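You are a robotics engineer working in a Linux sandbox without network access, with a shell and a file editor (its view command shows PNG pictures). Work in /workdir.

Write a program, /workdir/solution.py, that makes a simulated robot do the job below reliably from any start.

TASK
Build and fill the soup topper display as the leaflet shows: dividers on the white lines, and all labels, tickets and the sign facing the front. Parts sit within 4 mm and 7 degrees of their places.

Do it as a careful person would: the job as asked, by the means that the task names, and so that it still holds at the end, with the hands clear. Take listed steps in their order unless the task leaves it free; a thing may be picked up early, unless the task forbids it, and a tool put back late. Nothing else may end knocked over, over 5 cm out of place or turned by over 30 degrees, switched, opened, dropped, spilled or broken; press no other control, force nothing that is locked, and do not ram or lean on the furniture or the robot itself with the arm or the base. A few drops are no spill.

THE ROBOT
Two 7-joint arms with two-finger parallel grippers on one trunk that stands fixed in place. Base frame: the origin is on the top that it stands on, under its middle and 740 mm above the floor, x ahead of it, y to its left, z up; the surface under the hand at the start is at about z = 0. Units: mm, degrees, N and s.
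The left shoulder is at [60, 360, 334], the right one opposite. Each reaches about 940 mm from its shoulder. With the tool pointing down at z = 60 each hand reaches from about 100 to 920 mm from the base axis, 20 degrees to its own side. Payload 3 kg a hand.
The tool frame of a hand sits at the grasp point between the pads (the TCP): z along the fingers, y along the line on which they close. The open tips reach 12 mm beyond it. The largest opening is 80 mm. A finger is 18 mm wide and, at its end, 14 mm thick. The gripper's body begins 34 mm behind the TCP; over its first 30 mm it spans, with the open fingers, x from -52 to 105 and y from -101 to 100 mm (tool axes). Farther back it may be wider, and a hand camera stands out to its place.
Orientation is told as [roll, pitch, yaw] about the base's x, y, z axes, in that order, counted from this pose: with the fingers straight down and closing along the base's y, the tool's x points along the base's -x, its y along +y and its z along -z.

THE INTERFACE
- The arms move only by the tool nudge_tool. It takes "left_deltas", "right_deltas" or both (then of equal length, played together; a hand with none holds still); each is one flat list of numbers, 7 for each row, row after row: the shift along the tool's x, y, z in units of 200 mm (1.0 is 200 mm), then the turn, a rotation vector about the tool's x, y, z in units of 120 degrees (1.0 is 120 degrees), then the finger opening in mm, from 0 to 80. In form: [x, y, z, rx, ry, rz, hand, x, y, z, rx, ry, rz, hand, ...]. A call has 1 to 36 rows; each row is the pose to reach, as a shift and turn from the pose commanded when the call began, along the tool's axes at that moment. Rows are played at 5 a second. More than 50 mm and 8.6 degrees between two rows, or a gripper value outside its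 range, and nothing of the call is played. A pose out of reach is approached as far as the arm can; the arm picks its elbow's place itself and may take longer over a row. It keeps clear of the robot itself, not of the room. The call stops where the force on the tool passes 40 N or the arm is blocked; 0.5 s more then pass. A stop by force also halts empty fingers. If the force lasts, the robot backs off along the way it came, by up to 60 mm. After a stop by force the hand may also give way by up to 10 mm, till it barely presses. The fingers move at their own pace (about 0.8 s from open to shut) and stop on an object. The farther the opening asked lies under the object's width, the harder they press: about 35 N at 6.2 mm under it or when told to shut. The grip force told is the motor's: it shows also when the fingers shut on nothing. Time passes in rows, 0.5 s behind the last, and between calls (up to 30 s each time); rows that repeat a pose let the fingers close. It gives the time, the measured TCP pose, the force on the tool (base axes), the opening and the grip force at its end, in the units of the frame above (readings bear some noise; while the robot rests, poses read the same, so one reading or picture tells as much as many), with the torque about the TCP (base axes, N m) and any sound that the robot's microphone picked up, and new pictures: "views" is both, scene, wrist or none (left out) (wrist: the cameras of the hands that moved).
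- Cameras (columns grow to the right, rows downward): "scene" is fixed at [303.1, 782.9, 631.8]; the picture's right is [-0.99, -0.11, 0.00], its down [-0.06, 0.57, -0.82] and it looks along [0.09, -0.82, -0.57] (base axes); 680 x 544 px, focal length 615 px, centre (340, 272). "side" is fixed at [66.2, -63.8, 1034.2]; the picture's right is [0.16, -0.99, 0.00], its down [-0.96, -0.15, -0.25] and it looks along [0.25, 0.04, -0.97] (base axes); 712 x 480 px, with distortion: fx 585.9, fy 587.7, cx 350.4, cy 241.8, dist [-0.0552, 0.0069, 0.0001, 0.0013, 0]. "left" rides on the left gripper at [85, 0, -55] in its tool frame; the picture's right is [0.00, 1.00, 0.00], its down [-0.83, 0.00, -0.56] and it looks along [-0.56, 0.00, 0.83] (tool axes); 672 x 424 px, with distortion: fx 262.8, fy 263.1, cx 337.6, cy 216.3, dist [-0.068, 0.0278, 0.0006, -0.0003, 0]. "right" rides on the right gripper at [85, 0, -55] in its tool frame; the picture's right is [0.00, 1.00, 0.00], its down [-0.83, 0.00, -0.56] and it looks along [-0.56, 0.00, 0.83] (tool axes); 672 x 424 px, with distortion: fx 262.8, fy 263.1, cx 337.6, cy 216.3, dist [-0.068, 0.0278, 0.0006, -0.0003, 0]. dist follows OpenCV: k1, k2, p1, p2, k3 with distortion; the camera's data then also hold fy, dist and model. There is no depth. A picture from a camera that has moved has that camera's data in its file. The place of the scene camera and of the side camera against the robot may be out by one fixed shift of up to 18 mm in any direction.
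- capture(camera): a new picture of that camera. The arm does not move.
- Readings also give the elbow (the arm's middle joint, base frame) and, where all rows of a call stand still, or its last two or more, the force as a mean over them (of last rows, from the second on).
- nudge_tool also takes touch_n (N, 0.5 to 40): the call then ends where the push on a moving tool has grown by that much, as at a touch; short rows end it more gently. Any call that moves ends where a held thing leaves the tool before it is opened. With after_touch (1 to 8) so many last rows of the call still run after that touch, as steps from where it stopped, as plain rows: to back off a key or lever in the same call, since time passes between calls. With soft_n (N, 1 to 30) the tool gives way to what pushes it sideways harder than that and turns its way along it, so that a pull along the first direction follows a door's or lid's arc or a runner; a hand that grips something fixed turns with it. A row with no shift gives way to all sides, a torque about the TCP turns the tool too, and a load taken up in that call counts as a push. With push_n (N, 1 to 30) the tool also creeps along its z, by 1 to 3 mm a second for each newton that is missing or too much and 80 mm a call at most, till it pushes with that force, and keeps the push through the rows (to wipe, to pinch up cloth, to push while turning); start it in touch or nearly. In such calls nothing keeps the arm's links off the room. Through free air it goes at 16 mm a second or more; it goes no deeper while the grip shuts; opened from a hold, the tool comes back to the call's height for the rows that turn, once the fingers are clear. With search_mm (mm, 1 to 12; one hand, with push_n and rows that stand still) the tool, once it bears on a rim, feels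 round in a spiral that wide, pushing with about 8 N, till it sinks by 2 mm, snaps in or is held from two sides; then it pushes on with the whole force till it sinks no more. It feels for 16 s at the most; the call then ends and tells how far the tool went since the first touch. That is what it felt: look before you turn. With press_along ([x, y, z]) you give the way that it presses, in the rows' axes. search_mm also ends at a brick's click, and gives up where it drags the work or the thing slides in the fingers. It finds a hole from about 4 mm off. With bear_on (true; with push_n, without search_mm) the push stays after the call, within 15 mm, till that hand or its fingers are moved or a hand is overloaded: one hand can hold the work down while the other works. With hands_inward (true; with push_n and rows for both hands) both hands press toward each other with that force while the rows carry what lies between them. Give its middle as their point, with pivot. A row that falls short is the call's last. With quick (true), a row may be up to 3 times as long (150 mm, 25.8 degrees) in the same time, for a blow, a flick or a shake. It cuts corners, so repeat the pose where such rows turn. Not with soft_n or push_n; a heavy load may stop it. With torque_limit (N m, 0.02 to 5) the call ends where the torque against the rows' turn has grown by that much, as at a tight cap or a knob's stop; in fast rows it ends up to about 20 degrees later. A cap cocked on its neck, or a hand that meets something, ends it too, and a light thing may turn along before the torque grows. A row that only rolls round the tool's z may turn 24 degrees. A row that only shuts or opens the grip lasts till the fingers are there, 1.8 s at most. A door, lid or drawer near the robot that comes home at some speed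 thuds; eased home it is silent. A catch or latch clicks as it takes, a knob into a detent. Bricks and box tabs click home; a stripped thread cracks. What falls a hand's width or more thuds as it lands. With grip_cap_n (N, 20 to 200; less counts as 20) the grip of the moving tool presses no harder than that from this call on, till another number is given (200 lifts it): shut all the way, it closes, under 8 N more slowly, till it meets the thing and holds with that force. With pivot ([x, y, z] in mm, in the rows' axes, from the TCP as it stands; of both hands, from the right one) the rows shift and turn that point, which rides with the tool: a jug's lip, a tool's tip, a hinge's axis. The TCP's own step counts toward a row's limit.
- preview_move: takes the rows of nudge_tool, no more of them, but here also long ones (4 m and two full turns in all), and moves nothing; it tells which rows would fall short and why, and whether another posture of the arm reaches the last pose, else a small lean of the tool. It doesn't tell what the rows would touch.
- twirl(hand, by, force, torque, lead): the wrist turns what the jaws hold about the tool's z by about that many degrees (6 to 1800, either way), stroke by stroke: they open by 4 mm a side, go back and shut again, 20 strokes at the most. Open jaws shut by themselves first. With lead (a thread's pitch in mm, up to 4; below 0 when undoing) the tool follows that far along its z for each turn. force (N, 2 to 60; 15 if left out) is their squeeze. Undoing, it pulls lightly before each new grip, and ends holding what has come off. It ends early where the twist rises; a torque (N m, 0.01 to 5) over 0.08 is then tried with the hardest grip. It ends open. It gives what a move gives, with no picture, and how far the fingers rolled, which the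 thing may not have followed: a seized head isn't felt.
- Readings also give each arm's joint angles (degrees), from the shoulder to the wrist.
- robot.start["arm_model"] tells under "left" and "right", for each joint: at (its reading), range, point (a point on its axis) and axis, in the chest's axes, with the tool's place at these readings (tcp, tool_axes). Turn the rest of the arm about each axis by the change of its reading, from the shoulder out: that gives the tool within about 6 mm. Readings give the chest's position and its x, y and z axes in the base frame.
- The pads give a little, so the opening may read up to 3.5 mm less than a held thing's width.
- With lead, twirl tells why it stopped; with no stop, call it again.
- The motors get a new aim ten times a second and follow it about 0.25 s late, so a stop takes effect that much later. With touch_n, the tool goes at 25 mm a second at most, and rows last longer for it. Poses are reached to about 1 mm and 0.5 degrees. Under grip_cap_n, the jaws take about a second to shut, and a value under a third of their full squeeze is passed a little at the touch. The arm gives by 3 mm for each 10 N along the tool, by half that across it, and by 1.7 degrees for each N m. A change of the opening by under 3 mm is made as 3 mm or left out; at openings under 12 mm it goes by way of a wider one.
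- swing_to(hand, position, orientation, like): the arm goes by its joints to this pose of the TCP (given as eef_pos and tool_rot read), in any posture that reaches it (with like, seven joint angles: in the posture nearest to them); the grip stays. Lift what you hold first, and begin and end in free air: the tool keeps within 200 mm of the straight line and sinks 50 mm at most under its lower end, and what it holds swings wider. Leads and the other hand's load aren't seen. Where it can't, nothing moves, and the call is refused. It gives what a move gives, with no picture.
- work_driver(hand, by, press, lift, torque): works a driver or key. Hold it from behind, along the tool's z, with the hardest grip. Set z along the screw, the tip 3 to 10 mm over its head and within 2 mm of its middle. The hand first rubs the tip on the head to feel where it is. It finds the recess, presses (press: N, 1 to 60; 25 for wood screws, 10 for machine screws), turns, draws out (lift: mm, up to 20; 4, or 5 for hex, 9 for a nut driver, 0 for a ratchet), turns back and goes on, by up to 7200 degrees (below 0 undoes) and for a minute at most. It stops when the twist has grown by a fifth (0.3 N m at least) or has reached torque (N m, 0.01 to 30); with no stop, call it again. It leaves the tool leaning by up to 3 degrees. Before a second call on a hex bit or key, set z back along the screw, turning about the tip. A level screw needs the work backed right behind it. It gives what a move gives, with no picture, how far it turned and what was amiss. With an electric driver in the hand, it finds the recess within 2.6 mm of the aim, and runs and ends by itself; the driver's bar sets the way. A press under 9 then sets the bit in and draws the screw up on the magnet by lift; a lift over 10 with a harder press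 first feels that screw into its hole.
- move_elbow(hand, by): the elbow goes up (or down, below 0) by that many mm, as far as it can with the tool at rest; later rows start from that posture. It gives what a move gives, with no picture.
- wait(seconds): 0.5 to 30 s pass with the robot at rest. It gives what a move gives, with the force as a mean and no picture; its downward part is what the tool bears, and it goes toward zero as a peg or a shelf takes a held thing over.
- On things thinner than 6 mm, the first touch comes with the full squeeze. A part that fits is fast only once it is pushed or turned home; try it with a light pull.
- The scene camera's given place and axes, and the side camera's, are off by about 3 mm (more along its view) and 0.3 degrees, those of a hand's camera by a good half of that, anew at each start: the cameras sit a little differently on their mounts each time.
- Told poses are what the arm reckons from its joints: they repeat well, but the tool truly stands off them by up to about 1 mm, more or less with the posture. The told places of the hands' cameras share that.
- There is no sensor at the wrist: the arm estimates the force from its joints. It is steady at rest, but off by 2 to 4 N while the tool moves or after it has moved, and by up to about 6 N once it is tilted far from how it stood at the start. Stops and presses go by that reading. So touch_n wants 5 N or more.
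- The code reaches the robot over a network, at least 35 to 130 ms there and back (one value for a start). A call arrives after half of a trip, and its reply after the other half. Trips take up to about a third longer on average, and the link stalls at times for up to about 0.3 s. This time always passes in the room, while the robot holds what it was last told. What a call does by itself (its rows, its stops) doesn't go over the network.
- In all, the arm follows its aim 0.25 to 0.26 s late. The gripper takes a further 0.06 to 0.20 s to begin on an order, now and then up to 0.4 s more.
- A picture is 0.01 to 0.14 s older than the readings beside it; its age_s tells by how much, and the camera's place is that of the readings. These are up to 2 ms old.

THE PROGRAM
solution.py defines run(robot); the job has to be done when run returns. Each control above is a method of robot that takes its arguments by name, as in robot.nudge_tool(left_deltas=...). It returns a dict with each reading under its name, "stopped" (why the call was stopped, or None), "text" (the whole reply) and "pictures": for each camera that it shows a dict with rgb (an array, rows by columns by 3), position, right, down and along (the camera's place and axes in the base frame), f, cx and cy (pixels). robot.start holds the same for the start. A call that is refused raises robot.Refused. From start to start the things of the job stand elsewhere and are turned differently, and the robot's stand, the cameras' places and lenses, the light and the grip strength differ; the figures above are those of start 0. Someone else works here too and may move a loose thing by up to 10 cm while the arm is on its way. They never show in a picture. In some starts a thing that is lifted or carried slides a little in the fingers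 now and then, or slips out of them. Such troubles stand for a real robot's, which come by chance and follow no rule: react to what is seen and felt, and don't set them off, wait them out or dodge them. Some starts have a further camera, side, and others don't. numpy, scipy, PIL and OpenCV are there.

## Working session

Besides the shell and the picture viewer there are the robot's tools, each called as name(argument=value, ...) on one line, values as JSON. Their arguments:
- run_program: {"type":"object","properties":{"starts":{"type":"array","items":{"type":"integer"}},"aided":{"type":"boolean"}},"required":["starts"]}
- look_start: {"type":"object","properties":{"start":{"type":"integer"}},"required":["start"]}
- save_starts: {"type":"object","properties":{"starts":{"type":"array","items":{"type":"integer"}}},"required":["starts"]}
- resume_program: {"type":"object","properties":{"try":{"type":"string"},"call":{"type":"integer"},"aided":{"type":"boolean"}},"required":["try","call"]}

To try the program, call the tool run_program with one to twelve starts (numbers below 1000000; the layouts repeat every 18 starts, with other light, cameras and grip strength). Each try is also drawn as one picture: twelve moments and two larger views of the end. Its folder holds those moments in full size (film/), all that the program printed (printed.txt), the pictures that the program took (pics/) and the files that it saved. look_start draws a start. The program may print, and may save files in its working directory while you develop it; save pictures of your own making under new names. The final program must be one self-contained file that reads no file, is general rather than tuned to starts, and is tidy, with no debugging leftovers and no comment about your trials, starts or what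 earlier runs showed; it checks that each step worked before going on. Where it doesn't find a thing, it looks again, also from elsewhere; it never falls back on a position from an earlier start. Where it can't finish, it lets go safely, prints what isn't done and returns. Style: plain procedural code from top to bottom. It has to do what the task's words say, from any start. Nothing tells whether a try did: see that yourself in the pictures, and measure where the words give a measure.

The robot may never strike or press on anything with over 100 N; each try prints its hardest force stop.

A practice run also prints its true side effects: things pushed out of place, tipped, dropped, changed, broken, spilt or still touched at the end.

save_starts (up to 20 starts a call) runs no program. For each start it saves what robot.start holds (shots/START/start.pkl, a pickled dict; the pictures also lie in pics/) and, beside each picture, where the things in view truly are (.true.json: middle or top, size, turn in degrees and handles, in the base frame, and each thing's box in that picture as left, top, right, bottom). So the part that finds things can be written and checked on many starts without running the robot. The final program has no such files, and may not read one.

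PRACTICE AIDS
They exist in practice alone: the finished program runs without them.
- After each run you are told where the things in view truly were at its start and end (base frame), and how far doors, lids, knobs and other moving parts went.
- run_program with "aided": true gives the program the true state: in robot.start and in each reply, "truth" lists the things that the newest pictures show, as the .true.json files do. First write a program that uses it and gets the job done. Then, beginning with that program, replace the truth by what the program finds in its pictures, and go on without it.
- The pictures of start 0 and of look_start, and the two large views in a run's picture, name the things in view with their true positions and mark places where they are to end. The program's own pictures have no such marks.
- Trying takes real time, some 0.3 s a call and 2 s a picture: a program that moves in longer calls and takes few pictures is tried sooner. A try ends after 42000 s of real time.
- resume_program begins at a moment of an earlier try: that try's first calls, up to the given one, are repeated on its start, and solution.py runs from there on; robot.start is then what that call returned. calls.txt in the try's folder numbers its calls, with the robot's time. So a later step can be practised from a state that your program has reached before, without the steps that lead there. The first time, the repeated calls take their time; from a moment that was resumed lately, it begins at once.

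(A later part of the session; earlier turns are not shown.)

```bash
cd /workdir && cat dev/p3_move.py dev/p5_room.py
```

```text
# ---------------------------------------------------------------- moving the arms

SIDE = {"left": 1, "right": -1}
OTHER = {"left": "right", "right": "left"}


def tool_at(station):
    """Tool pose of a station: x, y, z, roll, pitch and a yaw that is not wrapped."""
    return frame(station[:3], station[3:]) @ DOWN


def tool_now(cell, hand):
    return tool_at([*cell.readings[hand + "_eef_pos"], *cell.readings[hand + "_tool_rot"]])


def joints_now(cell, hand):
    return np.array(cell.readings[hand + "_joint angles"])


def station_of(cell, hand, pose, roll_joint=-45.0):
    """The station of a tool pose whose yaw keeps the last joint nearest to the given angle."""
    angles = Rotation.from_matrix((pose @ DOWN)[:3, :3]).as_euler("xyz", degrees=True)
    outward = apply(pose, (0, 0, -200)) - cell.shoulder[hand]
    middle = np.degrees(np.arctan2(outward[1], outward[0])) + SIDE[hand] * roll_joint
    return np.r_[pose[:3, 3], angles[:2], middle + wrap(angles[2] - middle)]


def station_now(cell, hand):
    return station_of(cell, hand, tool_now(cell, hand), joints_now(cell, hand)[6])


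def between(stations, step, turn):
    """Stations along a path, without its first, no farther apart than step and turn."""
    path = []
    for a, b in zip(stations, stations[1:]):
        change = np.subtract(b, a)
        count = int(max(np.linalg.norm(change[:3]) / step, np.linalg.norm(change[3:] * (2, 1, 1)) / turn)) + 1
        path += [a + change * (k + 1) / count for k in range(count)]
    return path


def rows_for(cell, hand, path):
    """The rows for a path; their rotation vectors go on growing beyond half a turn."""
    back, turn, rows = np.linalg.inv(tool_now(cell, hand)), np.zeros(3), []
    for station in path:
        local = back @ tool_at(station)
        short = Rotation.from_matrix(local[:3, :3]).as_rotvec(degrees=True)
        turn = min(short, short - 360 * unit(short), key=lambda way: np.linalg.norm(way - turn))
        rows += [*local[:3, 3] / 200, *turn / 120, cell.opening[hand]]
    return {hand + "_deltas": [float(value) for value in rows]}


def move(cell, hand, stations, step=40.0, **options):
    """Go through the stations; True if the hand got to the last one without a stop."""
    cell.parked[hand] = False
    path = between([station_now(cell, hand), *stations], step, 7.5)
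    path.append(path[-1])
    while path:
        count = len(path) if len(path) <= 22 else 20
        goal = tool_at(path[count - 1])
        leeway = 3 + 0.015 * gap(tool_now(cell, hand), goal)[0]
        cell.readings = cell.robot.nudge_tool(**rows_for(cell, hand, path[:count]), **options)
        follow_load(cell, hand)
        shift, turn = gap(tool_now(cell, hand), goal)
        if cell.readings["stopped"] or shift > leeway or turn > 2.5:
            log("   move ended", hand, shift, turn, path[count - 1], joints_now(cell, hand), cell.readings[hand + "_ft_force"])  #dev
            return False
        path = path[count:]
    return True


def go(cell, hand, *tools, step=25):
    """A short straight move through tool poses."""
    joint = joints_now(cell, hand)[6]
    if not move(cell, hand, [station_of(cell, hand, tool, joint) for tool in tools], step):
        raise Setback("the " + hand + " hand was stopped")


def feel_to(cell, hand, tool, step, force=7):
    """Go to a tool pose, but stop at a touch; gives how far short of it the hand ends."""
    way = unit((tool - tool_now(cell, hand))[:3, 3])
    move(cell, hand, [station_of(cell, hand, tool, joints_now(cell, hand)[6])], step, touch_n=force)
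    return (tool - tool_now(cell, hand))[:3, 3] @ way


def straight_down(cell, hand):
    """Which way is down, in the tool's axes."""
    return (-tool_now(cell, hand)[2, :3]).tolist()


def held_by(cell, hand):
    return next((thing for thing in cell.things if thing.hand == hand), None)


def grips_well(cell, hand, grip):
    return max(0.6, grip.width - 5) < cell.readings[hand + "_grip_width"] < grip.width + 3


def follow_load(cell, hand):
    """Note where the hand has taken its load, and whether it still has it."""
    thing = held_by(cell, hand)
    if thing is not None:
        put(cell, thing, tool_now(cell, hand) @ thing.in_tool)
        if not grips_well(cell, hand, thing.grip) or "left the tool" in (cell.readings["stopped"] or ""):
            log("SLIP", thing.name, thing.pose[:3, 3], cell.readings[hand + "_grip_width"])  #dev
            lose(thing)
            raise Setback("the " + thing.name + " left the fingers")


def set_fingers(cell, hand, opening, **options):
    """Open or shut the fingers on the spot."""
    cell.opening[hand] = float(np.clip(opening, 0, 80))
    cell.readings = cell.robot.nudge_tool(**rows_for(cell, hand, [station_now(cell, hand)] * 3), **options)


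def arm_model(start, hand):
    """An arm's joints and its tool, as they stand at the start, in the base frame."""
    told, chest = start["arm_model"][hand], frame(start["chest position"])
    chest[:3, :3] = np.transpose(start["chest axes"])
    return Record(at=np.array(told["at"]), limits=np.transpose(told["range"]), points=apply(chest, told["point"]),
                  axes=unit(told["axis"] @ chest[:3, :3].T), tool=chest @ from_axes(told["tcp"], *told["tool_axes"][1:]))


def arm_pose(arm, angles):
    """The tool's pose at these joint angles, and the axis and the place of each joint."""
    links = np.tile(np.eye(4), (8, 1, 1))
    links[1:, :3, :3] = Rotation.from_rotvec(arm.axes * (angles - arm.at)[:, None], degrees=True).as_matrix()
    links[1:, :3, 3] = arm.points - np.einsum("kij,kj->ki", links[1:, :3, :3], arm.points)
    for k in range(1, 8):
        links[k] = links[k - 1] @ links[k]
    axes, points = [np.einsum("kij,kj->ki", links[:7, :3, :3], part) for part in (arm.axes, arm.points)]
    return links[7] @ arm.tool, axes, points + links[:7, :3, 3]


def elbow_limit(cell, hand):
    """The least y for an elbow, which keeps it off the wall on the right."""
    return min(bench(cell)[1][0] + 122, cell.readings[hand + "_elbow"][1] - 3)


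def joints_for(cell, hand, angles, goal, free=np.ones(7)):
    """The nearest joint angles for a tool pose close by; None if out of reach or the elbow nears the wall."""
    arm = cell.arm[hand]
    for _ in range(2):
        tool, axes, points = arm_pose(arm, angles)
        turn = Rotation.from_matrix(goal[:3, :3] @ tool[:3, :3].T).as_rotvec()
        error = np.r_[(goal - tool)[:3, 3] / 1000, turn]
        rates = np.c_[np.cross(axes, tool[:3, 3] - points) / 1000, axes].T * free
        wanted = angles + np.degrees(np.linalg.pinv(rates) @ error)
        rates[:, wanted != np.clip(wanted, *arm.limits)] = 0
        angles = np.clip(angles + np.degrees(np.linalg.pinv(rates) @ error), *arm.limits)
    if points[3, 1] < elbow_limit(cell, hand) or np.linalg.norm(error[:3]) > 0.02 or np.linalg.norm(turn) > 0.1:
        if free.all(): log("   arm cannot follow", hand, goal[:3, 3], np.int32(angles), points[3, 1])  #dev
        return None
    return angles


def arm_follows(cell, hand, stations):
    """Whether the arm, moving its joints as little as it can, gets along a way."""
    angles = joints_now(cell, hand)
    for station in between([station_now(cell, hand), *stations], 40, 10):
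        angles = joints_for(cell, hand, angles, tool_at(station))
        if angles is None:
            return False
    return True


def in_reach(cell, hand, stations):
    """Whether the arm can go through the stations, by our own reckoning and by the robot's."""
    if not arm_follows(cell, hand, stations):
        return False
    paths = [between([station_now(cell, hand), *stations], 400, turn) for turn in (25, 40, 60)]
    path = next((path for path in paths if len(path) <= 36), paths[-1])
    try:
        text = cell.robot.preview_move(**rows_for(cell, hand, path))["text"]
    except cell.robot.Refused:
        return False
    if "fall short" in text: log("   preview:", len(path), text[:170])  #dev
    return "fall short" not in text
# ---------------------------------------------------------------- keeping clear of things

SAG = 12.0  # a load may hang this much lower than it is known to


def hand_bounds(opening):
    """Boxes around the hand in the tool frame, each with the margin that it keeps."""
    rows = [(-22, 22, -101, 101, -80, -34, 5), (-31, 31, -101, 101, -112, -65, 5),  # body
            (-52, -20, -18, 18, -82, -45, 3), (72, 112, -20, 20, -85, -48, 5), (25, 95, -14, 14, -115, -70, 5),
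            (-46, 46, -90, 90, -155, -110, 5), (-52, 52, -52, 52, -290, -150, 5)]  # wrist
    for side in (1, -1):
        for x, y0, y1, z0, z1 in ((9, 0, 14, -8, 12), (10, 2, 20, -21, -8), (11, 6, 26, -34, -21)):
            rows.append((-x, x, *sorted(side * (opening / 2 + y) for y in (y0, y1)), z0, z1, 1))
    return np.array(rows, float)


@lru_cache
def hand_model(opening):
    """The hand as a thing, for the other one to keep clear of."""
    return model(None, (160, 200, 300), [box(*row[:6].reshape(3, 2), step=6) for row in hand_bounds(opening)])


def box_distance(points, bounds):
    """Distance of each box from each point; below 0 inside."""
    bounds = np.float32(bounds)
    x, y, z = [np.maximum(bounds[:, 2 * k, None] - along, along - bounds[:, 2 * k + 1, None])
               for k, along in enumerate(np.float32(points.T))]
    outside = np.sqrt(np.maximum(x, 0) ** 2 + np.maximum(y, 0) ** 2 + np.maximum(z, 0) ** 2)
    return outside + np.minimum(np.maximum(np.maximum(x, y), z), 0)


def points_within(scene, pose, low, high):
    """The scene's points that lie in a box, in the frame of the pose, and the things that they belong to."""
    x, y, z = local = pose[:3, :3].T @ scene.points.T - (pose[:3, 3] @ pose[:3, :3])[:, None]
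    near = (x > low[0]) & (x < high[0]) & (y > low[1]) & (y < high[1]) & (z > low[2]) & (z < high[2])
    return local[:, near].T, scene.owners[near]


def forearm(cell, hand, tool):
    """Points along the forearm, with the elbow up; at the wrist it bulges to one side."""
    joint, axis = apply(tool, (0, 0, -207)), tool[:3, 2]
    back = cell.shoulder[hand] + (0, 0, 300) - joint
    wrist = joint + 88 * unit(back - axis * (back @ axis))
    out = wrist - cell.shoulder[hand]
    length = np.linalg.norm(out)
    along = np.clip((length ** 2 + 327 ** 2 - 393 ** 2) / (2 * length), -327, 327)
    up = unit(np.array([0, 0, 1.0]) - unit(out) * unit(out)[2])
    elbow = cell.shoulder[hand] + unit(out) * along + up * np.sqrt(327 ** 2 - along ** 2)
    bulge = np.cross(unit(wrist - joint), axis)
    return wrist + np.outer((0, 0.2, 0.4, 0, 0.2), elbow - wrist) + np.outer((0, 0, 0, 70, 45), bulge)


def obstacles(cell, *but, more=()):
    """The surface points of all that stands about, and the thing that each belongs to."""
    things = [*others(cell, *but), *more]
    points = np.vstack([apply(thing.pose, thing.kind.cloud) for thing in things])
    owners = np.repeat(np.arange(len(things)), [len(thing.kind.cloud) for thing in things])
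    tall = (points[:, 2] > 110) & np.array([thing.kind is not ARM_FOOT for thing in things])[owners]
    return Record(things=things, points=np.asfortranarray(points), owners=owners, tall=points[tall], tall_owners=owners[tall])


def load_room(scene, kind, pose):
    """How far a thing at that pose is from all else."""
    points = points_within(scene, pose, *span(kind.middle, kind.size + 60))[0]
    floor = apply(pose, np.vstack([solid.corners for solid in kind.solids]))[:, 2].min()
    return min(floor, box_distance(points, kind.bounds).min(initial=30))


def hand_room(cell, scene, hand, tool, opening):
    """How much room the hand has to each thing of the scene, and last to the bench and its walls."""
    bounds = hand_bounds(opening)
    room = np.full(len(scene.things) + 1, 30.0)
    points, owners = points_within(scene, tool, (-85, -135, -320), (145, 135, 45))
    np.minimum.at(room, owners, (box_distance(points, bounds) - bounds[:, 6:]).min(0))
    np.minimum.at(room, scene.tall_owners, cdist(forearm(cell, hand, tool), scene.tall).min(0) - 68)
    middles = apply(tool, (bounds[:, 0:6:2] + bounds[:, 1:6:2]) / 2)
    halves = (bounds[:, 1:6:2] - bounds[:, 0:6:2]) / 2 @ np.abs(tool[:3, :3]).T + bounds[:, 6:]
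    (_, back), (right, _) = bench(cell)
    room[-1] = min(30, (middles - halves)[:, 2].min(), back - 8 - (middles + halves)[:, 0].max(),
                   (middles - halves)[:, 1].min() - right - 8)
    return room


def foot_room(cell, tool):
    """How far a hand's body and camera are from the axis of the nearer arm's foot."""
    feet = np.array([(*shoulder[:2], tool[2, 3] - back * tool[2, 2])
                     for shoulder in cell.shoulder.values() for back in (50, 100)])
    if np.linalg.norm(feet - tool[:3, 3], axis=1).min() > 280:
        return 150.0
    return float(box_distance((feet - tool[:3, 3]) @ tool[:3, :3], hand_bounds(0)[:4]).min())


def hands_clear(still, opening, tool, other_opening):
    """Whether a hand can come straight in to a tool pose, and the still one then draw straight back."""
    bounds, cloud = hand_bounds(other_opening), hand_model(round(opening)).cloud
    for back, other_back in ((0, 0), (0, 20), (0, 45), (20, 0), (45, 0)):
        local = np.linalg.inv(tool @ frame((0, 0, -other_back))) @ still @ frame((0, 0, -back))
        if (box_distance(apply(local, cloud), bounds) - bounds[:, 6:]).min() < 2:
            return False
    return True


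def room_at(cell, scene, hand, station, opening, load=None):
    """The least room of the hand and of its load, which is a kind and its pose in the tool."""
    tool = tool_at(station)
    room = hand_room(cell, scene, hand, tool, opening).min()
    return room if load is None else min(room, load_room(scene, load[0], raised(tool @ load[1], -SAG / 2)))


def safe_height(cell):
    """How high an empty hand travels: higher while a thing may be anywhere."""
    return 190 if any(thing.pose is None for thing in cell.things) else 140


def pushed_out(cell, hand, station, reach):
    """The station moved away from the mast and the arms' feet, to where the hand can turn freely."""
    station, own, other = np.array(station, float), cell.shoulder[hand][:2], cell.shoulder[OTHER[hand]][:2]
    for centre, least, most in [(np.zeros(2), 200, None), (other, 250, None), (own, reach, 730)] * 3:
        away = station[:2] - centre
        station[:2] = centre + unit(away) * np.clip(np.linalg.norm(away), least, most)
    return station


def bowed(cell, hand, start, end, reach=330):
    """Stations from near one station to near another, which keep at least that reach from the shoulder."""
    start, end = [pushed_out(cell, hand, station, reach) for station in (start, end)]
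    return [pushed_out(cell, hand, start + (end - start) * k / 3, reach) for k in range(4)]


def route(cell, scene, hand, start, end, opening, load=None, reach=330):
    """The lowest clear way from one station to another, as stations without the first; or None."""
    ends = [room_at(cell, scene, hand, station, opening, load) for station in (start, end)]
    if ends[1] < -3:
        return None
    far = np.linalg.norm(start[:3] - end[:3]) > 60 or np.abs(start[3:] - end[3:]).max() > 20
    lowest = max(min(start[2], end[2]), safe_height(cell) if load is None and far else 0)
    for height in lowest + np.array([0, 15, 30, 50, 75, 100, 135, 175, 220, 280]):
        ups = [np.r_[station[:2], max(station[2], height), station[3:]] for station in (start, end)]
        middle = bowed(cell, hand, *ups, reach) if far else ups
        for way in ([*middle, end], [ups[0], *middle, ups[1], end]):
            for station in between([start, *way], 14, 7):
                needed = min(12, *(min(room - 1, 4) + max(0, np.linalg.norm(station[:2] - at[:2]) - 15) / 5
                                   for room, at in zip(ends, (start, end))))
                if room_at(cell, scene, hand, station, opening, load) < needed:
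                    break
            else:
                return way
    return None


def unwind(cell, hand, room):
    """Bring an arm that has wound itself up back to a posture with its elbow up, in swings that the room allows."""
    arm, third = cell.arm[hand], np.eye(7)[2]
    for _ in range(4):
        now = joints_now(cell, hand)
        tool, angles = arm_pose(arm, now)[0], now
        while abs(angles[2]) > 3:
            trial = joints_for(cell, hand, angles - 3 * third * np.sign(angles), tool, 1 - third)
            if (trial is None or np.abs(trial - arm.limits).min() < min(2, np.abs(now - arm.limits).min())
                    or np.dot(gap(tool, arm_pose(arm, (trial + now) / 2)[0]), (1, 3)) > room - 8):
                break
            angles = trial
        if abs(angles[2] - now[2]) > 12:
            with suppress(cell.robot.Refused):
                cell.readings = cell.robot.swing_to(hand=hand, position=cell.readings[hand + "_eef_pos"],
                                                    orientation=cell.readings[hand + "_tool_rot"], like=angles.tolist())
            follow_load(cell, hand)
            log("   unwound", np.int32(now), np.int32(angles), np.int32(joints_now(cell, hand)), "room", room)  #dev
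        if abs(joints_now(cell, hand)[2] - now[2]) < 6:
            break


def surroundings(cell, hand):
    """What a hand has to keep clear of, how wide its fingers stand, and its load."""
    thing, other = held_by(cell, hand), OTHER[hand]
    beside = new_thing("hand", hand_model(round(cell.readings[other + "_grip_width"])), tool_now(cell, other))
    return (obstacles(cell, thing, more=[] if cell.parked[other] else [beside]),
            max(cell.opening[hand], cell.readings[hand + "_grip_width"]), thing and (thing.kind, thing.in_tool))


def way_to(cell, hand, end, onward=()):
    """A clear way that the arm can follow, with what it holds, to a station and on through others; or None."""
    if any(np.linalg.norm(end - vain) < 8 for vain in cell.stopped[hand]):
        return None
    scene, opening, load = surroundings(cell, hand)
    if cell.parked[OTHER[hand]]:
        unwind(cell, hand, room_at(cell, scene, hand, station_now(cell, hand), opening, load))
    for reach in (330, 450, 550):
        way = route(cell, scene, hand, station_now(cell, hand), end, opening, load, reach)
        if way is not None and in_reach(cell, hand, [*way, *onward]):
            return way
    return None


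def swing_home(cell, hand):
    """Take an arm that has no way on back to its first posture by its joints, rising till that swing is clear."""
    arm, start = cell.arm[hand], cell.robot.start
    for _ in range(4):
        (scene, opening, load), now = surroundings(cell, hand), joints_now(cell, hand)
        poses = [arm_pose(arm, now + (arm.at - now) * share) for share in np.linspace(0, 1, 30)]
        if all(room_at(cell, scene, hand, station_of(cell, hand, tool), opening, load) > 15
               and joints[3, 1] > elbow_limit(cell, hand) for tool, _, joints in poses):
            cell.readings = cell.robot.swing_to(hand=hand, position=start[hand + "_eef_pos"],
                                                orientation=start[hand + "_tool_rot"], like=arm.at.tolist())
            cell.parked[hand] = False
            follow_load(cell, hand)
            log("  SWUNG", hand, np.int32(now), np.int32(joints_now(cell, hand)))  #dev
            return
        higher = station_now(cell, hand) + (0, 0, 60, 0, 0, 0)
        if not (higher[2] < 480 and room_at(cell, scene, hand, higher, opening, load) > 5
                and in_reach(cell, hand, [higher]) and move(cell, hand, [higher])):
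            return


def travel(cell, hand, end, onward=()):
    """Take the hand, with what it holds, to a station, but only if it can then go on through the onward ones."""
    way = way_to(cell, hand, np.array(end, float), onward)
    if way is None:
        raise NoWay("there is no clear way for the " + hand + " hand")
    if not move(cell, hand, way, step=30 if held_by(cell, hand) else 45):
        cell.stopped[hand].append(way[-1])
        raise Setback("the " + hand + " hand was stopped on its way")


def park(cell, hand):
    """Take a hand out of the other one's way; an arm that cannot rise at once first goes aside."""
    if not cell.parked[hand]:
        (_, back), (right, _) = bench(cell)
        spots = {"left": (320, 680, 430, 0, 0, 40), "right": (min(600, back - 130), right + 170, 500, 0, 0, 0)}
        try:
            travel(cell, hand, spots[hand])
        except NoWay:
            cell.stopped[hand] = [end for end in cell.stopped[hand] if end[2] < 400]
            travel(cell, hand, (min(540, back - 200), 250 * SIDE[hand], 340, 0, 0, 0))
            travel(cell, hand, spots[hand])
        cell.parked[hand] = True


def take_over(cell, hand):
    park(cell, OTHER[hand])
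    cell.working = hand


def draw_up(cell):
    """Raise hands that are low: straight up, else drawn back along the fingers or away from the robot."""
    for hand in SIDE:
        now, height = station_now(cell, hand), safe_height(cell) + 10
        if now[2] < height - 13:
            up, back = np.r_[now[:2], height, now[3:]], np.r_[apply(tool_at(now), (0, 0, -40)), now[3:]]
            out = pushed_out(cell, hand, up, 400)
            ways = [[up], [back, np.r_[back[:2], up[2:]]], [now + (0, 0, 40, 0, 0, 0), out], [back, out], [back]]
            with suppress(Setback):
                move(cell, hand, next((way for way in ways if in_reach(cell, hand, way)), [up]), 20)
```

```bash
cd /workdir && cat dev/p7_plan.py
```

```text
# ---------------------------------------------------------------- choosing a hand and a grip

RELEASE = 9.0  # how much wider than a thing the fingers open to let it go
WIDE = 26.0  # and to take it from the other hand
LAID = 5.0  # the last stretch down to the bench is found by feel when a thing is laid down
FOOT_GUARD = 112.0  # the robot keeps a hand about this far from the axis of an arm's foot
IN_THE_AIR = Record(pose=np.eye(4))  # carries the seats to which things are only lifted


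def strain(cell, hand, tool):
    """How awkward a tool pose is for an arm; infinite where it is not worth trying."""
    if tool[2, 2] > -0.45 or tool[2, 0] < -0.75:
        return np.inf
    roll, pitch, turn = station_of(cell, hand, tool)[3:]
    out = apply(tool, (0, 0, -190)) - cell.shoulder[hand]
    near, far = np.linalg.norm(out[:2]), np.linalg.norm(out)
    twist = abs(turn - np.degrees(np.arctan2(out[1], out[0])) + SIDE[hand] * 45)
    if near < 245 or far > 790 or twist > 172:
        return np.inf
    lean = 0.7 * (max(pitch, -2 * pitch) + abs(roll))
    cramp = max(0, 335 - near) * 0.6 + max(0, FOOT_GUARD - foot_room(cell, tool)) * 1.5
    return lean + cramp + max(0, far - 700) * 0.4 + max(0, twist - 140)


def whim(cell):
    """A random cost that grows while the job makes no headway, so that other ways get their turn."""
    return 25 * max(0, cell.vain - 3) * cell.chance.random()


def holds(thing):
    """The grips by which a thing can be taken as it stands or lies."""
    if is_upright(thing.pose):
        return thing.kind.grips
    pose, found = straightened(thing.pose), []
    cloud = apply(pose, thing.kind.cloud)
    for point, axis, width in thing.kind.pinches:
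        point, axis = apply(pose, point), pose[:3, :3] @ axis
        if abs(axis[2]) > 0.75:
            continue
        up = unit((0, 0, 1) - axis * axis[2])
        heights = ((cloud - point) @ up)[np.abs((cloud - point) @ np.cross(axis, up)) < 9]
        for side, pitch in grid((1, -1), (0, 20, -20, 30, -30, 40, -40, 50, 60)):
            tool = from_axes(point, side * axis, -up) @ frame(angles=(0, pitch, 0))
            reach = 12 * -(tool[:3, 2] @ up) + 9 * abs(tool[:3, 0] @ up)
            rise = max(0, heights.min() + reach + 1.5)
            if rise - reach < heights.max() - 1:
                found.append(Record(pose=np.linalg.inv(pose) @ frame(rise * up) @ tool, width=width, spare=10.0,
                                    cost=rise + 30 * abs(axis[2]), sink=5 * (rise > 4)))
    return found


def free_height(scene, kind, pose):
    """How far a thing has to go straight up from a pose to be clear of all around it."""
    return next((height for height in range(12, 170, 3) if load_room(scene, kind, raised(pose, height)) > 6), None)


def way_in(cell, hand, tool, height):
    """The stations around a tool pose: drawn back, just above it, there, and lifted by the height.

    A hand is drawn back along its fingers, but near an arm's foot straight up."""
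    above = frame(24 * unit((0, 0, 1) - tool[:3, 1] * tool[2, 1])) @ tool
    back = above @ frame((0, 0, -41))
    if foot_room(cell, back) < FOOT_GUARD + 15:
        back = max(back, raised(above, 41), key=lambda pose: foot_room(cell, pose))
    return [station_of(cell, hand, pose) for pose in (back, above, tool, raised(tool, height + SAG))]


def room_along(cell, scene, hand, stations, opening):
    return np.min([hand_room(cell, scene, hand, tool_at(station), opening)
                   for station in [stations[0], *between(stations[:3], 13, 7), *between(stations[2:], 13, 7)]], 0)


def takes(cell, things):
    """Every hand and grip that might take up one of the things."""
    found = []
    for thing in things:
        pose = straightened(thing.pose)
        for grip in holds(thing):
            tool = pose @ grip.pose
            missed = sum(np.linalg.norm((tool - miss)[:3, 3]) < 15 and abs(tool[:3, 1] @ miss[:3, 1]) > 0.8
                         for miss in thing.misses)
            for hand in SIDE:
                cost = strain(cell, hand, tool) + grip.cost + 15 * (hand != cell.working) + 60 * missed + whim(cell)
                if cost < np.inf and (is_upright(pose) or not missed):
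                    found.append(Record(thing=thing, hand=hand, grip=grip, cost=cost, rooms=None, reached=None))
    return sorted(found, key=lambda take: take.cost)


def plan_for(cell, take, seat, cost=0.0):
    leave = seat_pose(seat) @ take.grip.pose
    cost += take.cost + seat.cost + strain(cell, take.hand, leave) + 5 * (leave[0, 0] + 1)
    return Record(thing=take.thing, hand=take.hand, grip=take.grip, take=take, seat=seat, cost=cost)


def direct_plans(cell, things, seats):
    """The plans in which one hand takes one of the things to one of the seats."""
    return [plan for take in takes(cell, things) for plan in best_first(plan_for(cell, take, seat) for seat in seats)[:8]]


def has_room(cell, scene, hand, kind, grip, pose):
    """Whether a hand with that grip has room to set a thing down at a pose, and to let it go."""
    height = free_height(scene, kind, pose)
    stations = height and way_in(cell, hand, pose @ grip.pose, height)
    return bool(height) and room_along(cell, scene, hand, stations, grip.width + RELEASE).min() > -1


def meetings(cell, thing, giver, hold, seats):
    """Poses in the air, and grips, for the other hand to take over a thing that is held so, to go to one of the seats.

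    The two hands lean away from each other, best with their cameras towards the robot."""
    taker, scene, grips, found = OTHER[giver], obstacles(cell, thing), [], []
    for grip in thing.kind.grips:
        if abs(grip.pose[:3, 2] @ hold.pose[:3, 2]) < 0.55 and grip.pose[2, 2] < -0.45:
            ends = best_first(Record(pose=seat_pose(seat), cost=seat.cost + strain(cell, taker, seat_pose(seat) @ grip.pose))
                              for seat in seats)
            cost = grip.cost / 3 - 10 * grip.pose[:3, 0] @ hold.pose[:3, 0]
            grips += [Record(grip=grip, ends=ends, cost=cost + end.cost) for end in ends[:1]]
    clear = (one for one in best_first(grips) if fits_hand(thing.kind, one.grip)
             and hands_clear(hold.pose, hold.width + RELEASE, one.grip.pose, min(80, one.grip.width + WIDE))
             and any(has_room(cell, scene, taker, thing.kind, one.grip, end.pose) for end in one.ends[:8]))
    for one in islice(clear, 4):
        first, second = hold.pose[:3, 2], one.grip.pose[:3, 2]
        vee = from_axes((hold.pose + one.grip.pose)[:3, 3] / 2, SIDE[giver] * unit(second - first), -unit(first + second))
        for x, z, tilt, turn in grid((400, 480), (220, 300), (0, -12, 12), (0, -30, 30, -60, 60)):
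            pose = frame((x, 0, z), (tilt, 0, turn)) @ np.linalg.inv(vee)
            tools = {giver: pose @ hold.pose, taker: pose @ one.grip.pose}
            cost = sum(strain(cell, hand, tool) + 40 * max(0, tool[0, 0] + 0.3) for hand, tool in tools.items())
            found.append(Record(pose=pose, grip=one.grip, cost=one.cost + cost + abs(turn) / 6))
    return best_first(found)


def passing_plans(cell, thing, seats):
    """The plans in which one hand lifts a thing so that the other can take it over, for one of the seats."""
    plans = {False: [], True: []}
    for take in takes(cell, [thing]):
        plan = plan_for(cell, take, new_seat(IN_THE_AIR, raised(straightened(thing.pose), 150)))
        lay_out(cell, plan)
        if not plan.blockers or len(plans[True]) < 3 and can_be_cleared(cell, plan):
            for meeting in meetings(cell, thing, take.hand, take.grip, seats)[:1]:
                plan.cost += meeting.cost
                plans[bool(plan.blockers)].append(plan)
        if len(plans[False]) > 20:
            break
    return plans[False] + plans[True]


def fits_hand(kind, grip):
    """Whether the open hand has room round the thing itself."""
    return box_distance(apply(np.linalg.inv(grip.pose), kind.cloud), hand_bounds(grip.width + grip.spare)).min() > 2


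def lay_out_take(cell, scene, take):
    """Work out the way to a thing and up with it, and the room that this leaves."""
    kind, grip, pose = take.thing.kind, take.grip, straightened(take.thing.pose)
    take.lift, take.rooms = free_height(scene, kind, pose), np.r_[np.zeros(len(scene.things)), -9]
    if take.lift and fits_hand(kind, grip):
        take.stations = way_in(cell, take.hand, pose @ grip.pose, take.lift)
        take.rooms = room_along(cell, scene, take.hand, take.stations, grip.width + grip.spare)


def lay_out(cell, plan):
    """Work out a plan's ways in and out, and what stands in them; the bench and its walls count as None."""
    take, goal, scene = plan.take, seat_pose(plan.seat), obstacles(cell, plan.thing)
    if take.rooms is None:
        lay_out_take(cell, scene, take)
    drop = take.rooms[-1] > -1.5 and free_height(scene, plan.thing.kind, goal)
    plan.blockers, plan.room = [None], -9
    if drop:
        plan.leave = way_in(cell, plan.hand, goal @ plan.grip.pose, drop)
        rooms = np.minimum(take.rooms, room_along(cell, scene, plan.hand, plan.leave, plan.grip.width + RELEASE))
        plan.blockers, plan.room = [[*scene.things, None][k] for k in np.flatnonzero(rooms < 0)], rooms.min()


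def workable(cell, plan):
    """Whether the arm can do the whole of a plan from where it is."""
    hand, grip, take = plan.hand, plan.grip, plan.take
    load = (plan.thing.kind, np.linalg.inv(grip.pose))
    carry = route(cell, obstacles(cell, plan.thing), hand, take.stations[3], plan.leave[3], grip.width, load)
    if carry is None:
        return False
    take_over(cell, hand)
    cell.opening[hand] = min(80.0, grip.width + grip.spare)
    if way_to(cell, hand, take.stations[0], take.stations[1:] + carry + plan.leave[2::-1]) is not None:
        return True
    take.reached = take.reached or way_to(cell, hand, take.stations[0], take.stations[1:]) is not None
    return False


def best_first(plans):
    return sorted((plan for plan in plans if plan.cost < np.inf), key=lambda plan: plan.cost)


def may_be_moved(cell, blocker, thing):
    """Whether a blocker may be moved to get at a thing.

    Loose products always may. Products and the sign come off the base for a thing that has fallen or that
    sits there badly, and dividers for one that has fallen."""
    fallen = not is_upright(thing.pose)
    if blocker.kind is DIVIDER:
        return fallen
    if blocker.on is cell.base:
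        return (is_product(blocker) or blocker.kind is SIGN) and (fallen or thing.on is cell.base)
    return is_product(blocker)


def can_be_cleared(cell, plan):
    """Whether a plan that is laid out would do, once what may be moved is out of its way."""
    if not all(blocker and may_be_moved(cell, blocker, plan.thing) for blocker in plan.blockers):
        return False
    hand, take, leave = plan.hand, plan.take.stations, plan.leave
    come, carry = bowed(cell, hand, station_now(cell, hand), take[3]), bowed(cell, hand, take[3], leave[3])
    return arm_follows(cell, hand, [*come, take[3], take[2], take[3], *carry, leave[3], leave[2]])


def choose(cell, plans):
    """The best plan that can be done now, and a better one for which room can be made; each may be None."""
    plans, clear, blocked, tried = best_first(plans)[:600], [], None, 0
    for k, plan in enumerate(plans):
        hindered = plan.take.rooms is not None and plan.take.rooms.min() < 0
        if plan.take.reached is not False and not (hindered and blocked):
            lay_out(cell, plan)
            if not plan.blockers:
                plan.cost += 2 * max(0, 6 - plan.room) + 20 * max(0, 2 - plan.room)
                clear.append(plan)
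            elif blocked is None and can_be_cleared(cell, plan):
                blocked = plan
        clear.sort(key=lambda one: one.cost)
        while clear and tried < 40 and (k + 1 == len(plans) or clear[0].cost <= plans[k + 1].cost):
            best = clear.pop(0)
            if best.take.reached is not False:
                tried += 1
                log("  try", best.thing.name, best.hand, best.take.stations[2], best.leave[2], "width", best.grip.width, "cost", best.cost, "room", best.room)  #dev
                if workable(cell, best):
                    return best, blocked
    return None, blocked


def free_spots(cell, thing, attitude=np.eye(4), avoid=()):
    """New seats on the open bench, away from the stations to avoid, for a thing turned as the attitude tells."""
    (_, back), (right, left) = bench(cell)
    spots = grid(np.arange(180, back - 130, 25), np.arange(right + 130, left - 130, 25))
    scene = obstacles(cell, thing)
    room = cKDTree(scene.points[scene.points[:, 2] < 200, :2]).query(spots)[0]
    from_base = np.abs((spots - cell.base.pose[:2, 3]) @ cell.base.pose[:2, :2])
    feet = np.array([np.linalg.norm(spots - shoulder[:2], axis=1) for shoulder in cell.shoulder.values()])
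    distances = np.linalg.norm(spots - thing.pose[:2, 3], axis=1)
    costs = distances / 15 + np.maximum(0, 115 - room) + np.maximum(0, 350 - feet.min(0)) / 3
    costs += np.maximum(0, right + 280 - spots[:, 1]) / 4
    if not is_upright(attitude):  # a hand that sets it up leans, and needs more room
        costs += np.maximum(0, 380 - spots[:, 0]) / 2 + np.maximum(0, 180 - room) / 2
    costs[distances < 60 * (thing.hand is None)] = np.inf
    for station in avoid:
        costs[np.linalg.norm(spots - station[:2], axis=1) < 170] = np.inf
    attitude = raised(resting(thing.kind, attitude), 0 if is_upright(attitude) else LAID)
    radius = np.linalg.norm(apply(attitude, thing.kind.cloud)[:, :2], axis=1).max()
    costs[(room < radius + 25) | ((from_base[:, 0] < 235) & (from_base[:, 1] < 215))] = np.inf
    chosen = []
    while len(chosen) < 32 and costs.min() < np.inf:
        best = np.argmin(costs)
        chosen += [new_seat(None, frame((*spots[best], 0), (0, 0, turn)) @ attitude, costs[best] + abs(turn) / 8 + whim(cell))
                   for turn in range(-135, 181, 45)]
        costs[np.linalg.norm(spots - spots[best], axis=1) < 70] = np.inf
    return chosen


def fixed_seats(cell, thing):
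    """The free slots and holders of the base and the block that take a part, either way round."""
    if thing.kind is DIVIDER:
        on_base, on_block = frame([(0, y, FLOOR) for y in LINES]), RAILS
    elif thing.kind is SIGN:
        on_base, on_block = [frame((SIGN_X, 0, FLOOR))], [STAND]
    elif is_product(thing):
        return []
    else:
        on_base, on_block = frame([(TICKET_X, y, FLOOR) for y in LANES.values()]), HOLDERS
    seats = [new_seat(carrier, place @ FLIPS[turned], 20 * turned * (thing.kind is not DIVIDER))
             for carrier, places in ((cell.base, on_base), (cell.block, on_block)) for place in places for turned in (0, 1)]
    scene = obstacles(cell, thing, cell.base, cell.block)
    return [seat for seat in seats if load_room(scene, thing.kind, seat_pose(seat)) > 1]


def resting_places(cell, thing, avoid=()):
    """Where a thing can stand and wait, other than where it stands now and away from the stations to avoid.

    No part waits on the base before its step has come."""
    if is_product(thing):
        return free_spots(cell, thing, avoid=avoid)
    stands = thing.hand is None and is_upright(thing.pose)
    divided = all(one.on is cell.base for one in cell.things if one.kind is DIVIDER)
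    due = thing.kind is DIVIDER or divided and thing.kind is not SIGN
    seats = [seat for seat in fixed_seats(cell, thing)
             if (due or seat.carrier is cell.block) and not (stands and gap(seat_pose(seat), thing.pose)[0] < 15)]
    for seat in seats:
        seat.cost += 40 * (seat.carrier is cell.base and thing.kind is not DIVIDER)
        seat.cost += sum(max(0, 170 - np.linalg.norm(seat_pose(seat)[:2, 3] - station[:2])) for station in avoid)
    return seats


def stepping_stones(cell, thing, seats):
    """The resting places from which a thing could go on to one of the seats."""
    found, pose = [], thing.pose
    for seat in resting_places(cell, thing):
        thing.pose = seat_pose(seat)
        for plan in best_first(direct_plans(cell, [thing], seats))[:12]:
            lay_out(cell, plan)
            if can_be_cleared(cell, plan):
                found.append(new_seat(seat.carrier, seat.place, seat.cost + plan.cost))
                break
    thing.pose = pose
    return found


def drag_shifts(cell, scene, thing):
    """Shifts of a fallen thing along the bench to where the fingers have more room for it, the best first."""
    kind, found, ((_, back), (right, left)) = thing.kind, [], bench(cell)
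    cloud, heart = apply(thing.pose, kind.cloud), apply(thing.pose, kind.heart)
    flat, lowest = frame((*heart[:2], 0)) @ resting(kind, straightened(thing.pose, 0)), cloud[:, 2].min()
    pinches = [(flat @ grip.pose, grip.width + grip.spare) for grip in holds(Record(kind=kind, pose=flat))]
    pinches = [(tool, opening) for tool, opening in pinches if tool[2, 2] < -0.99][:8]
    higher = cKDTree(scene.points[scene.points[:, 2] > lowest + 2, :2])
    for bearing, length in grid(np.arange(24) * np.pi / 12, (25, 45, 80, 120, 160, 200)[:6 if lowest < 5 else 3]):
        shift = length * np.array([np.cos(bearing), np.sin(bearing), 0])
        bumps = sum(higher.query((cloud + shift * k / length)[:, :2])[0].min() < 3 for k in np.arange(length, 10, -15))
        rooms = [max(min(hand_room(cell, scene, hand, frame(shift) @ tool, opening)[:-1].min(),
                         10 - strain(cell, hand, frame(shift) @ tool) / 3) for hand in SIDE) for tool, opening in pinches]
        gain = 2 * np.clip([*rooms, 0], -15, 8).mean() + 25 * (max(rooms, default=0) > 2)
        again = any(np.linalg.norm((heart + shift - place)[:2]) < 40 for place in thing.drawn_from)
        x, y, _ = heart + shift
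        astray = max(0, 170 - x, x - back + 130, right + 130 - y, y - left + 130)
        found.append(Record(shift=shift, cost=length / 25 + 8 * bumps + 30 * again + astray / 3 - gain))
    return [one.shift for one in best_first(found)]


def drags(cell, thing):
    """Hands and stations to draw a fallen thing by its top to a better place, the best first."""
    scene, cloud, heart = obstacles(cell, thing), apply(thing.pose, thing.kind.cloud), apply(thing.pose, thing.kind.heart)
    longest = np.ptp(thing.kind.solids[0].corners, axis=0)
    ahead, starts = thing.pose[:3, np.argmax(longest)] * longest.max() * 0.35, []
    for spot, pitch, turn in grid((0, 1, -1), (0, 20, -20, 35), range(0, 360, 30)):
        point = heart + spot * ahead
        point[2] = cloud[np.linalg.norm((cloud - point)[:, :2], axis=1) < 14, 2].max() + abs(pitch) / 6
        tool = frame(point, (0, pitch, turn)) @ DOWN @ frame((0, 0, -12))
        if hand_room(cell, scene, "left", tool, 0).min() > -1:
            starts += [Record(hand=hand, tool=tool, ahead=spot * ahead, cost=strain(cell, hand, tool) + 20 * abs(spot))
                       for hand in SIDE]
    for shift in drag_shifts(cell, scene, thing)[:60] if starts else ():
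        ways = [start for start in best_first(starts) if start.ahead @ shift > -1]
        for start in ways[::len(ways) // 25 + 1]:
            tools = [frame(by) @ start.tool for by in ((0, 0, 30), (0, 0, 0), shift, shift + (0, 0, 60))]
            if strain(cell, start.hand, tools[2]) < 90 and hand_room(cell, scene, start.hand, tools[2], 0).min() > -1:
                stations = [station_of(cell, start.hand, tool) for tool in tools]
                if room_along(cell, scene, start.hand, stations, 0).min() > -1:
                    yield start.hand, stations


def ticket_room(cell, block):
    """The least room to the arms' feet for a hand that takes a ticket by its faces, with the block at that pose."""
    hold = frame((0, 0, 35), (0, 0, 90)) @ DOWN
    return min((foot_room(cell, block @ thing.place @ hold) for thing in others(cell)
                if thing.on is cell.block and thing.kind in TICKETS.values()), default=np.inf)


def block_places(cell):
    """Poses to which the block can be slid to give more room at its tickets, the best first."""
    block, found = cell.block, []
    scene = obstacles(cell, block, *[thing for thing in cell.things if thing.on is block])
    for move_by in grid(range(0, 141, 10), range(-60, 61, 15), (0, 12, -12)):
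        poses = [frame((*move_by[:2] * share, 0)) @ block.pose @ frame(angles=(0, 0, move_by[2] * share))
                 for share in (0.5, 1)]
        room = ticket_room(cell, poses[1])
        if room > ticket_room(cell, block.pose) + 10 and all(load_room(scene, BLOCK, raised(pose, 9)) > 8 for pose in poses):
            cost = np.linalg.norm(move_by * (1, 1, 2)) + 5 * max(0, FOOT_GUARD + 15 - room)
            found.append(Record(pose=poses[1], cost=cost))
    return [one.pose for one in best_first(found)]


def slides(cell, goal):
    """Hands, grips on an empty rail and stations to slide the block to a pose, the best first."""
    block = cell.block
    scene, rest = obstacles(cell), obstacles(cell, block, *[thing for thing in cell.things if thing.on is block])
    for one in best_first(Record(hand=hand, grip=grip, cost=grip.cost + 15 * (hand != cell.working) + sum(
            strain(cell, hand, pose @ grip.pose) for pose in (block.pose, goal))) for grip in RAIL_GRIPS for hand in SIDE):
        come, leave = [way_in(cell, one.hand, level(pose) @ one.grip.pose, 0)[:3] for pose in (block.pose, goal)]
        opening = one.grip.width + one.grip.spare
        if min(room_along(cell, scene, one.hand, come, opening).min(),
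               room_along(cell, rest, one.hand, [come[2], *leave[::-1]], opening).min()) > 0:
            yield one.hand, one.grip, come + leave[::-1]
```

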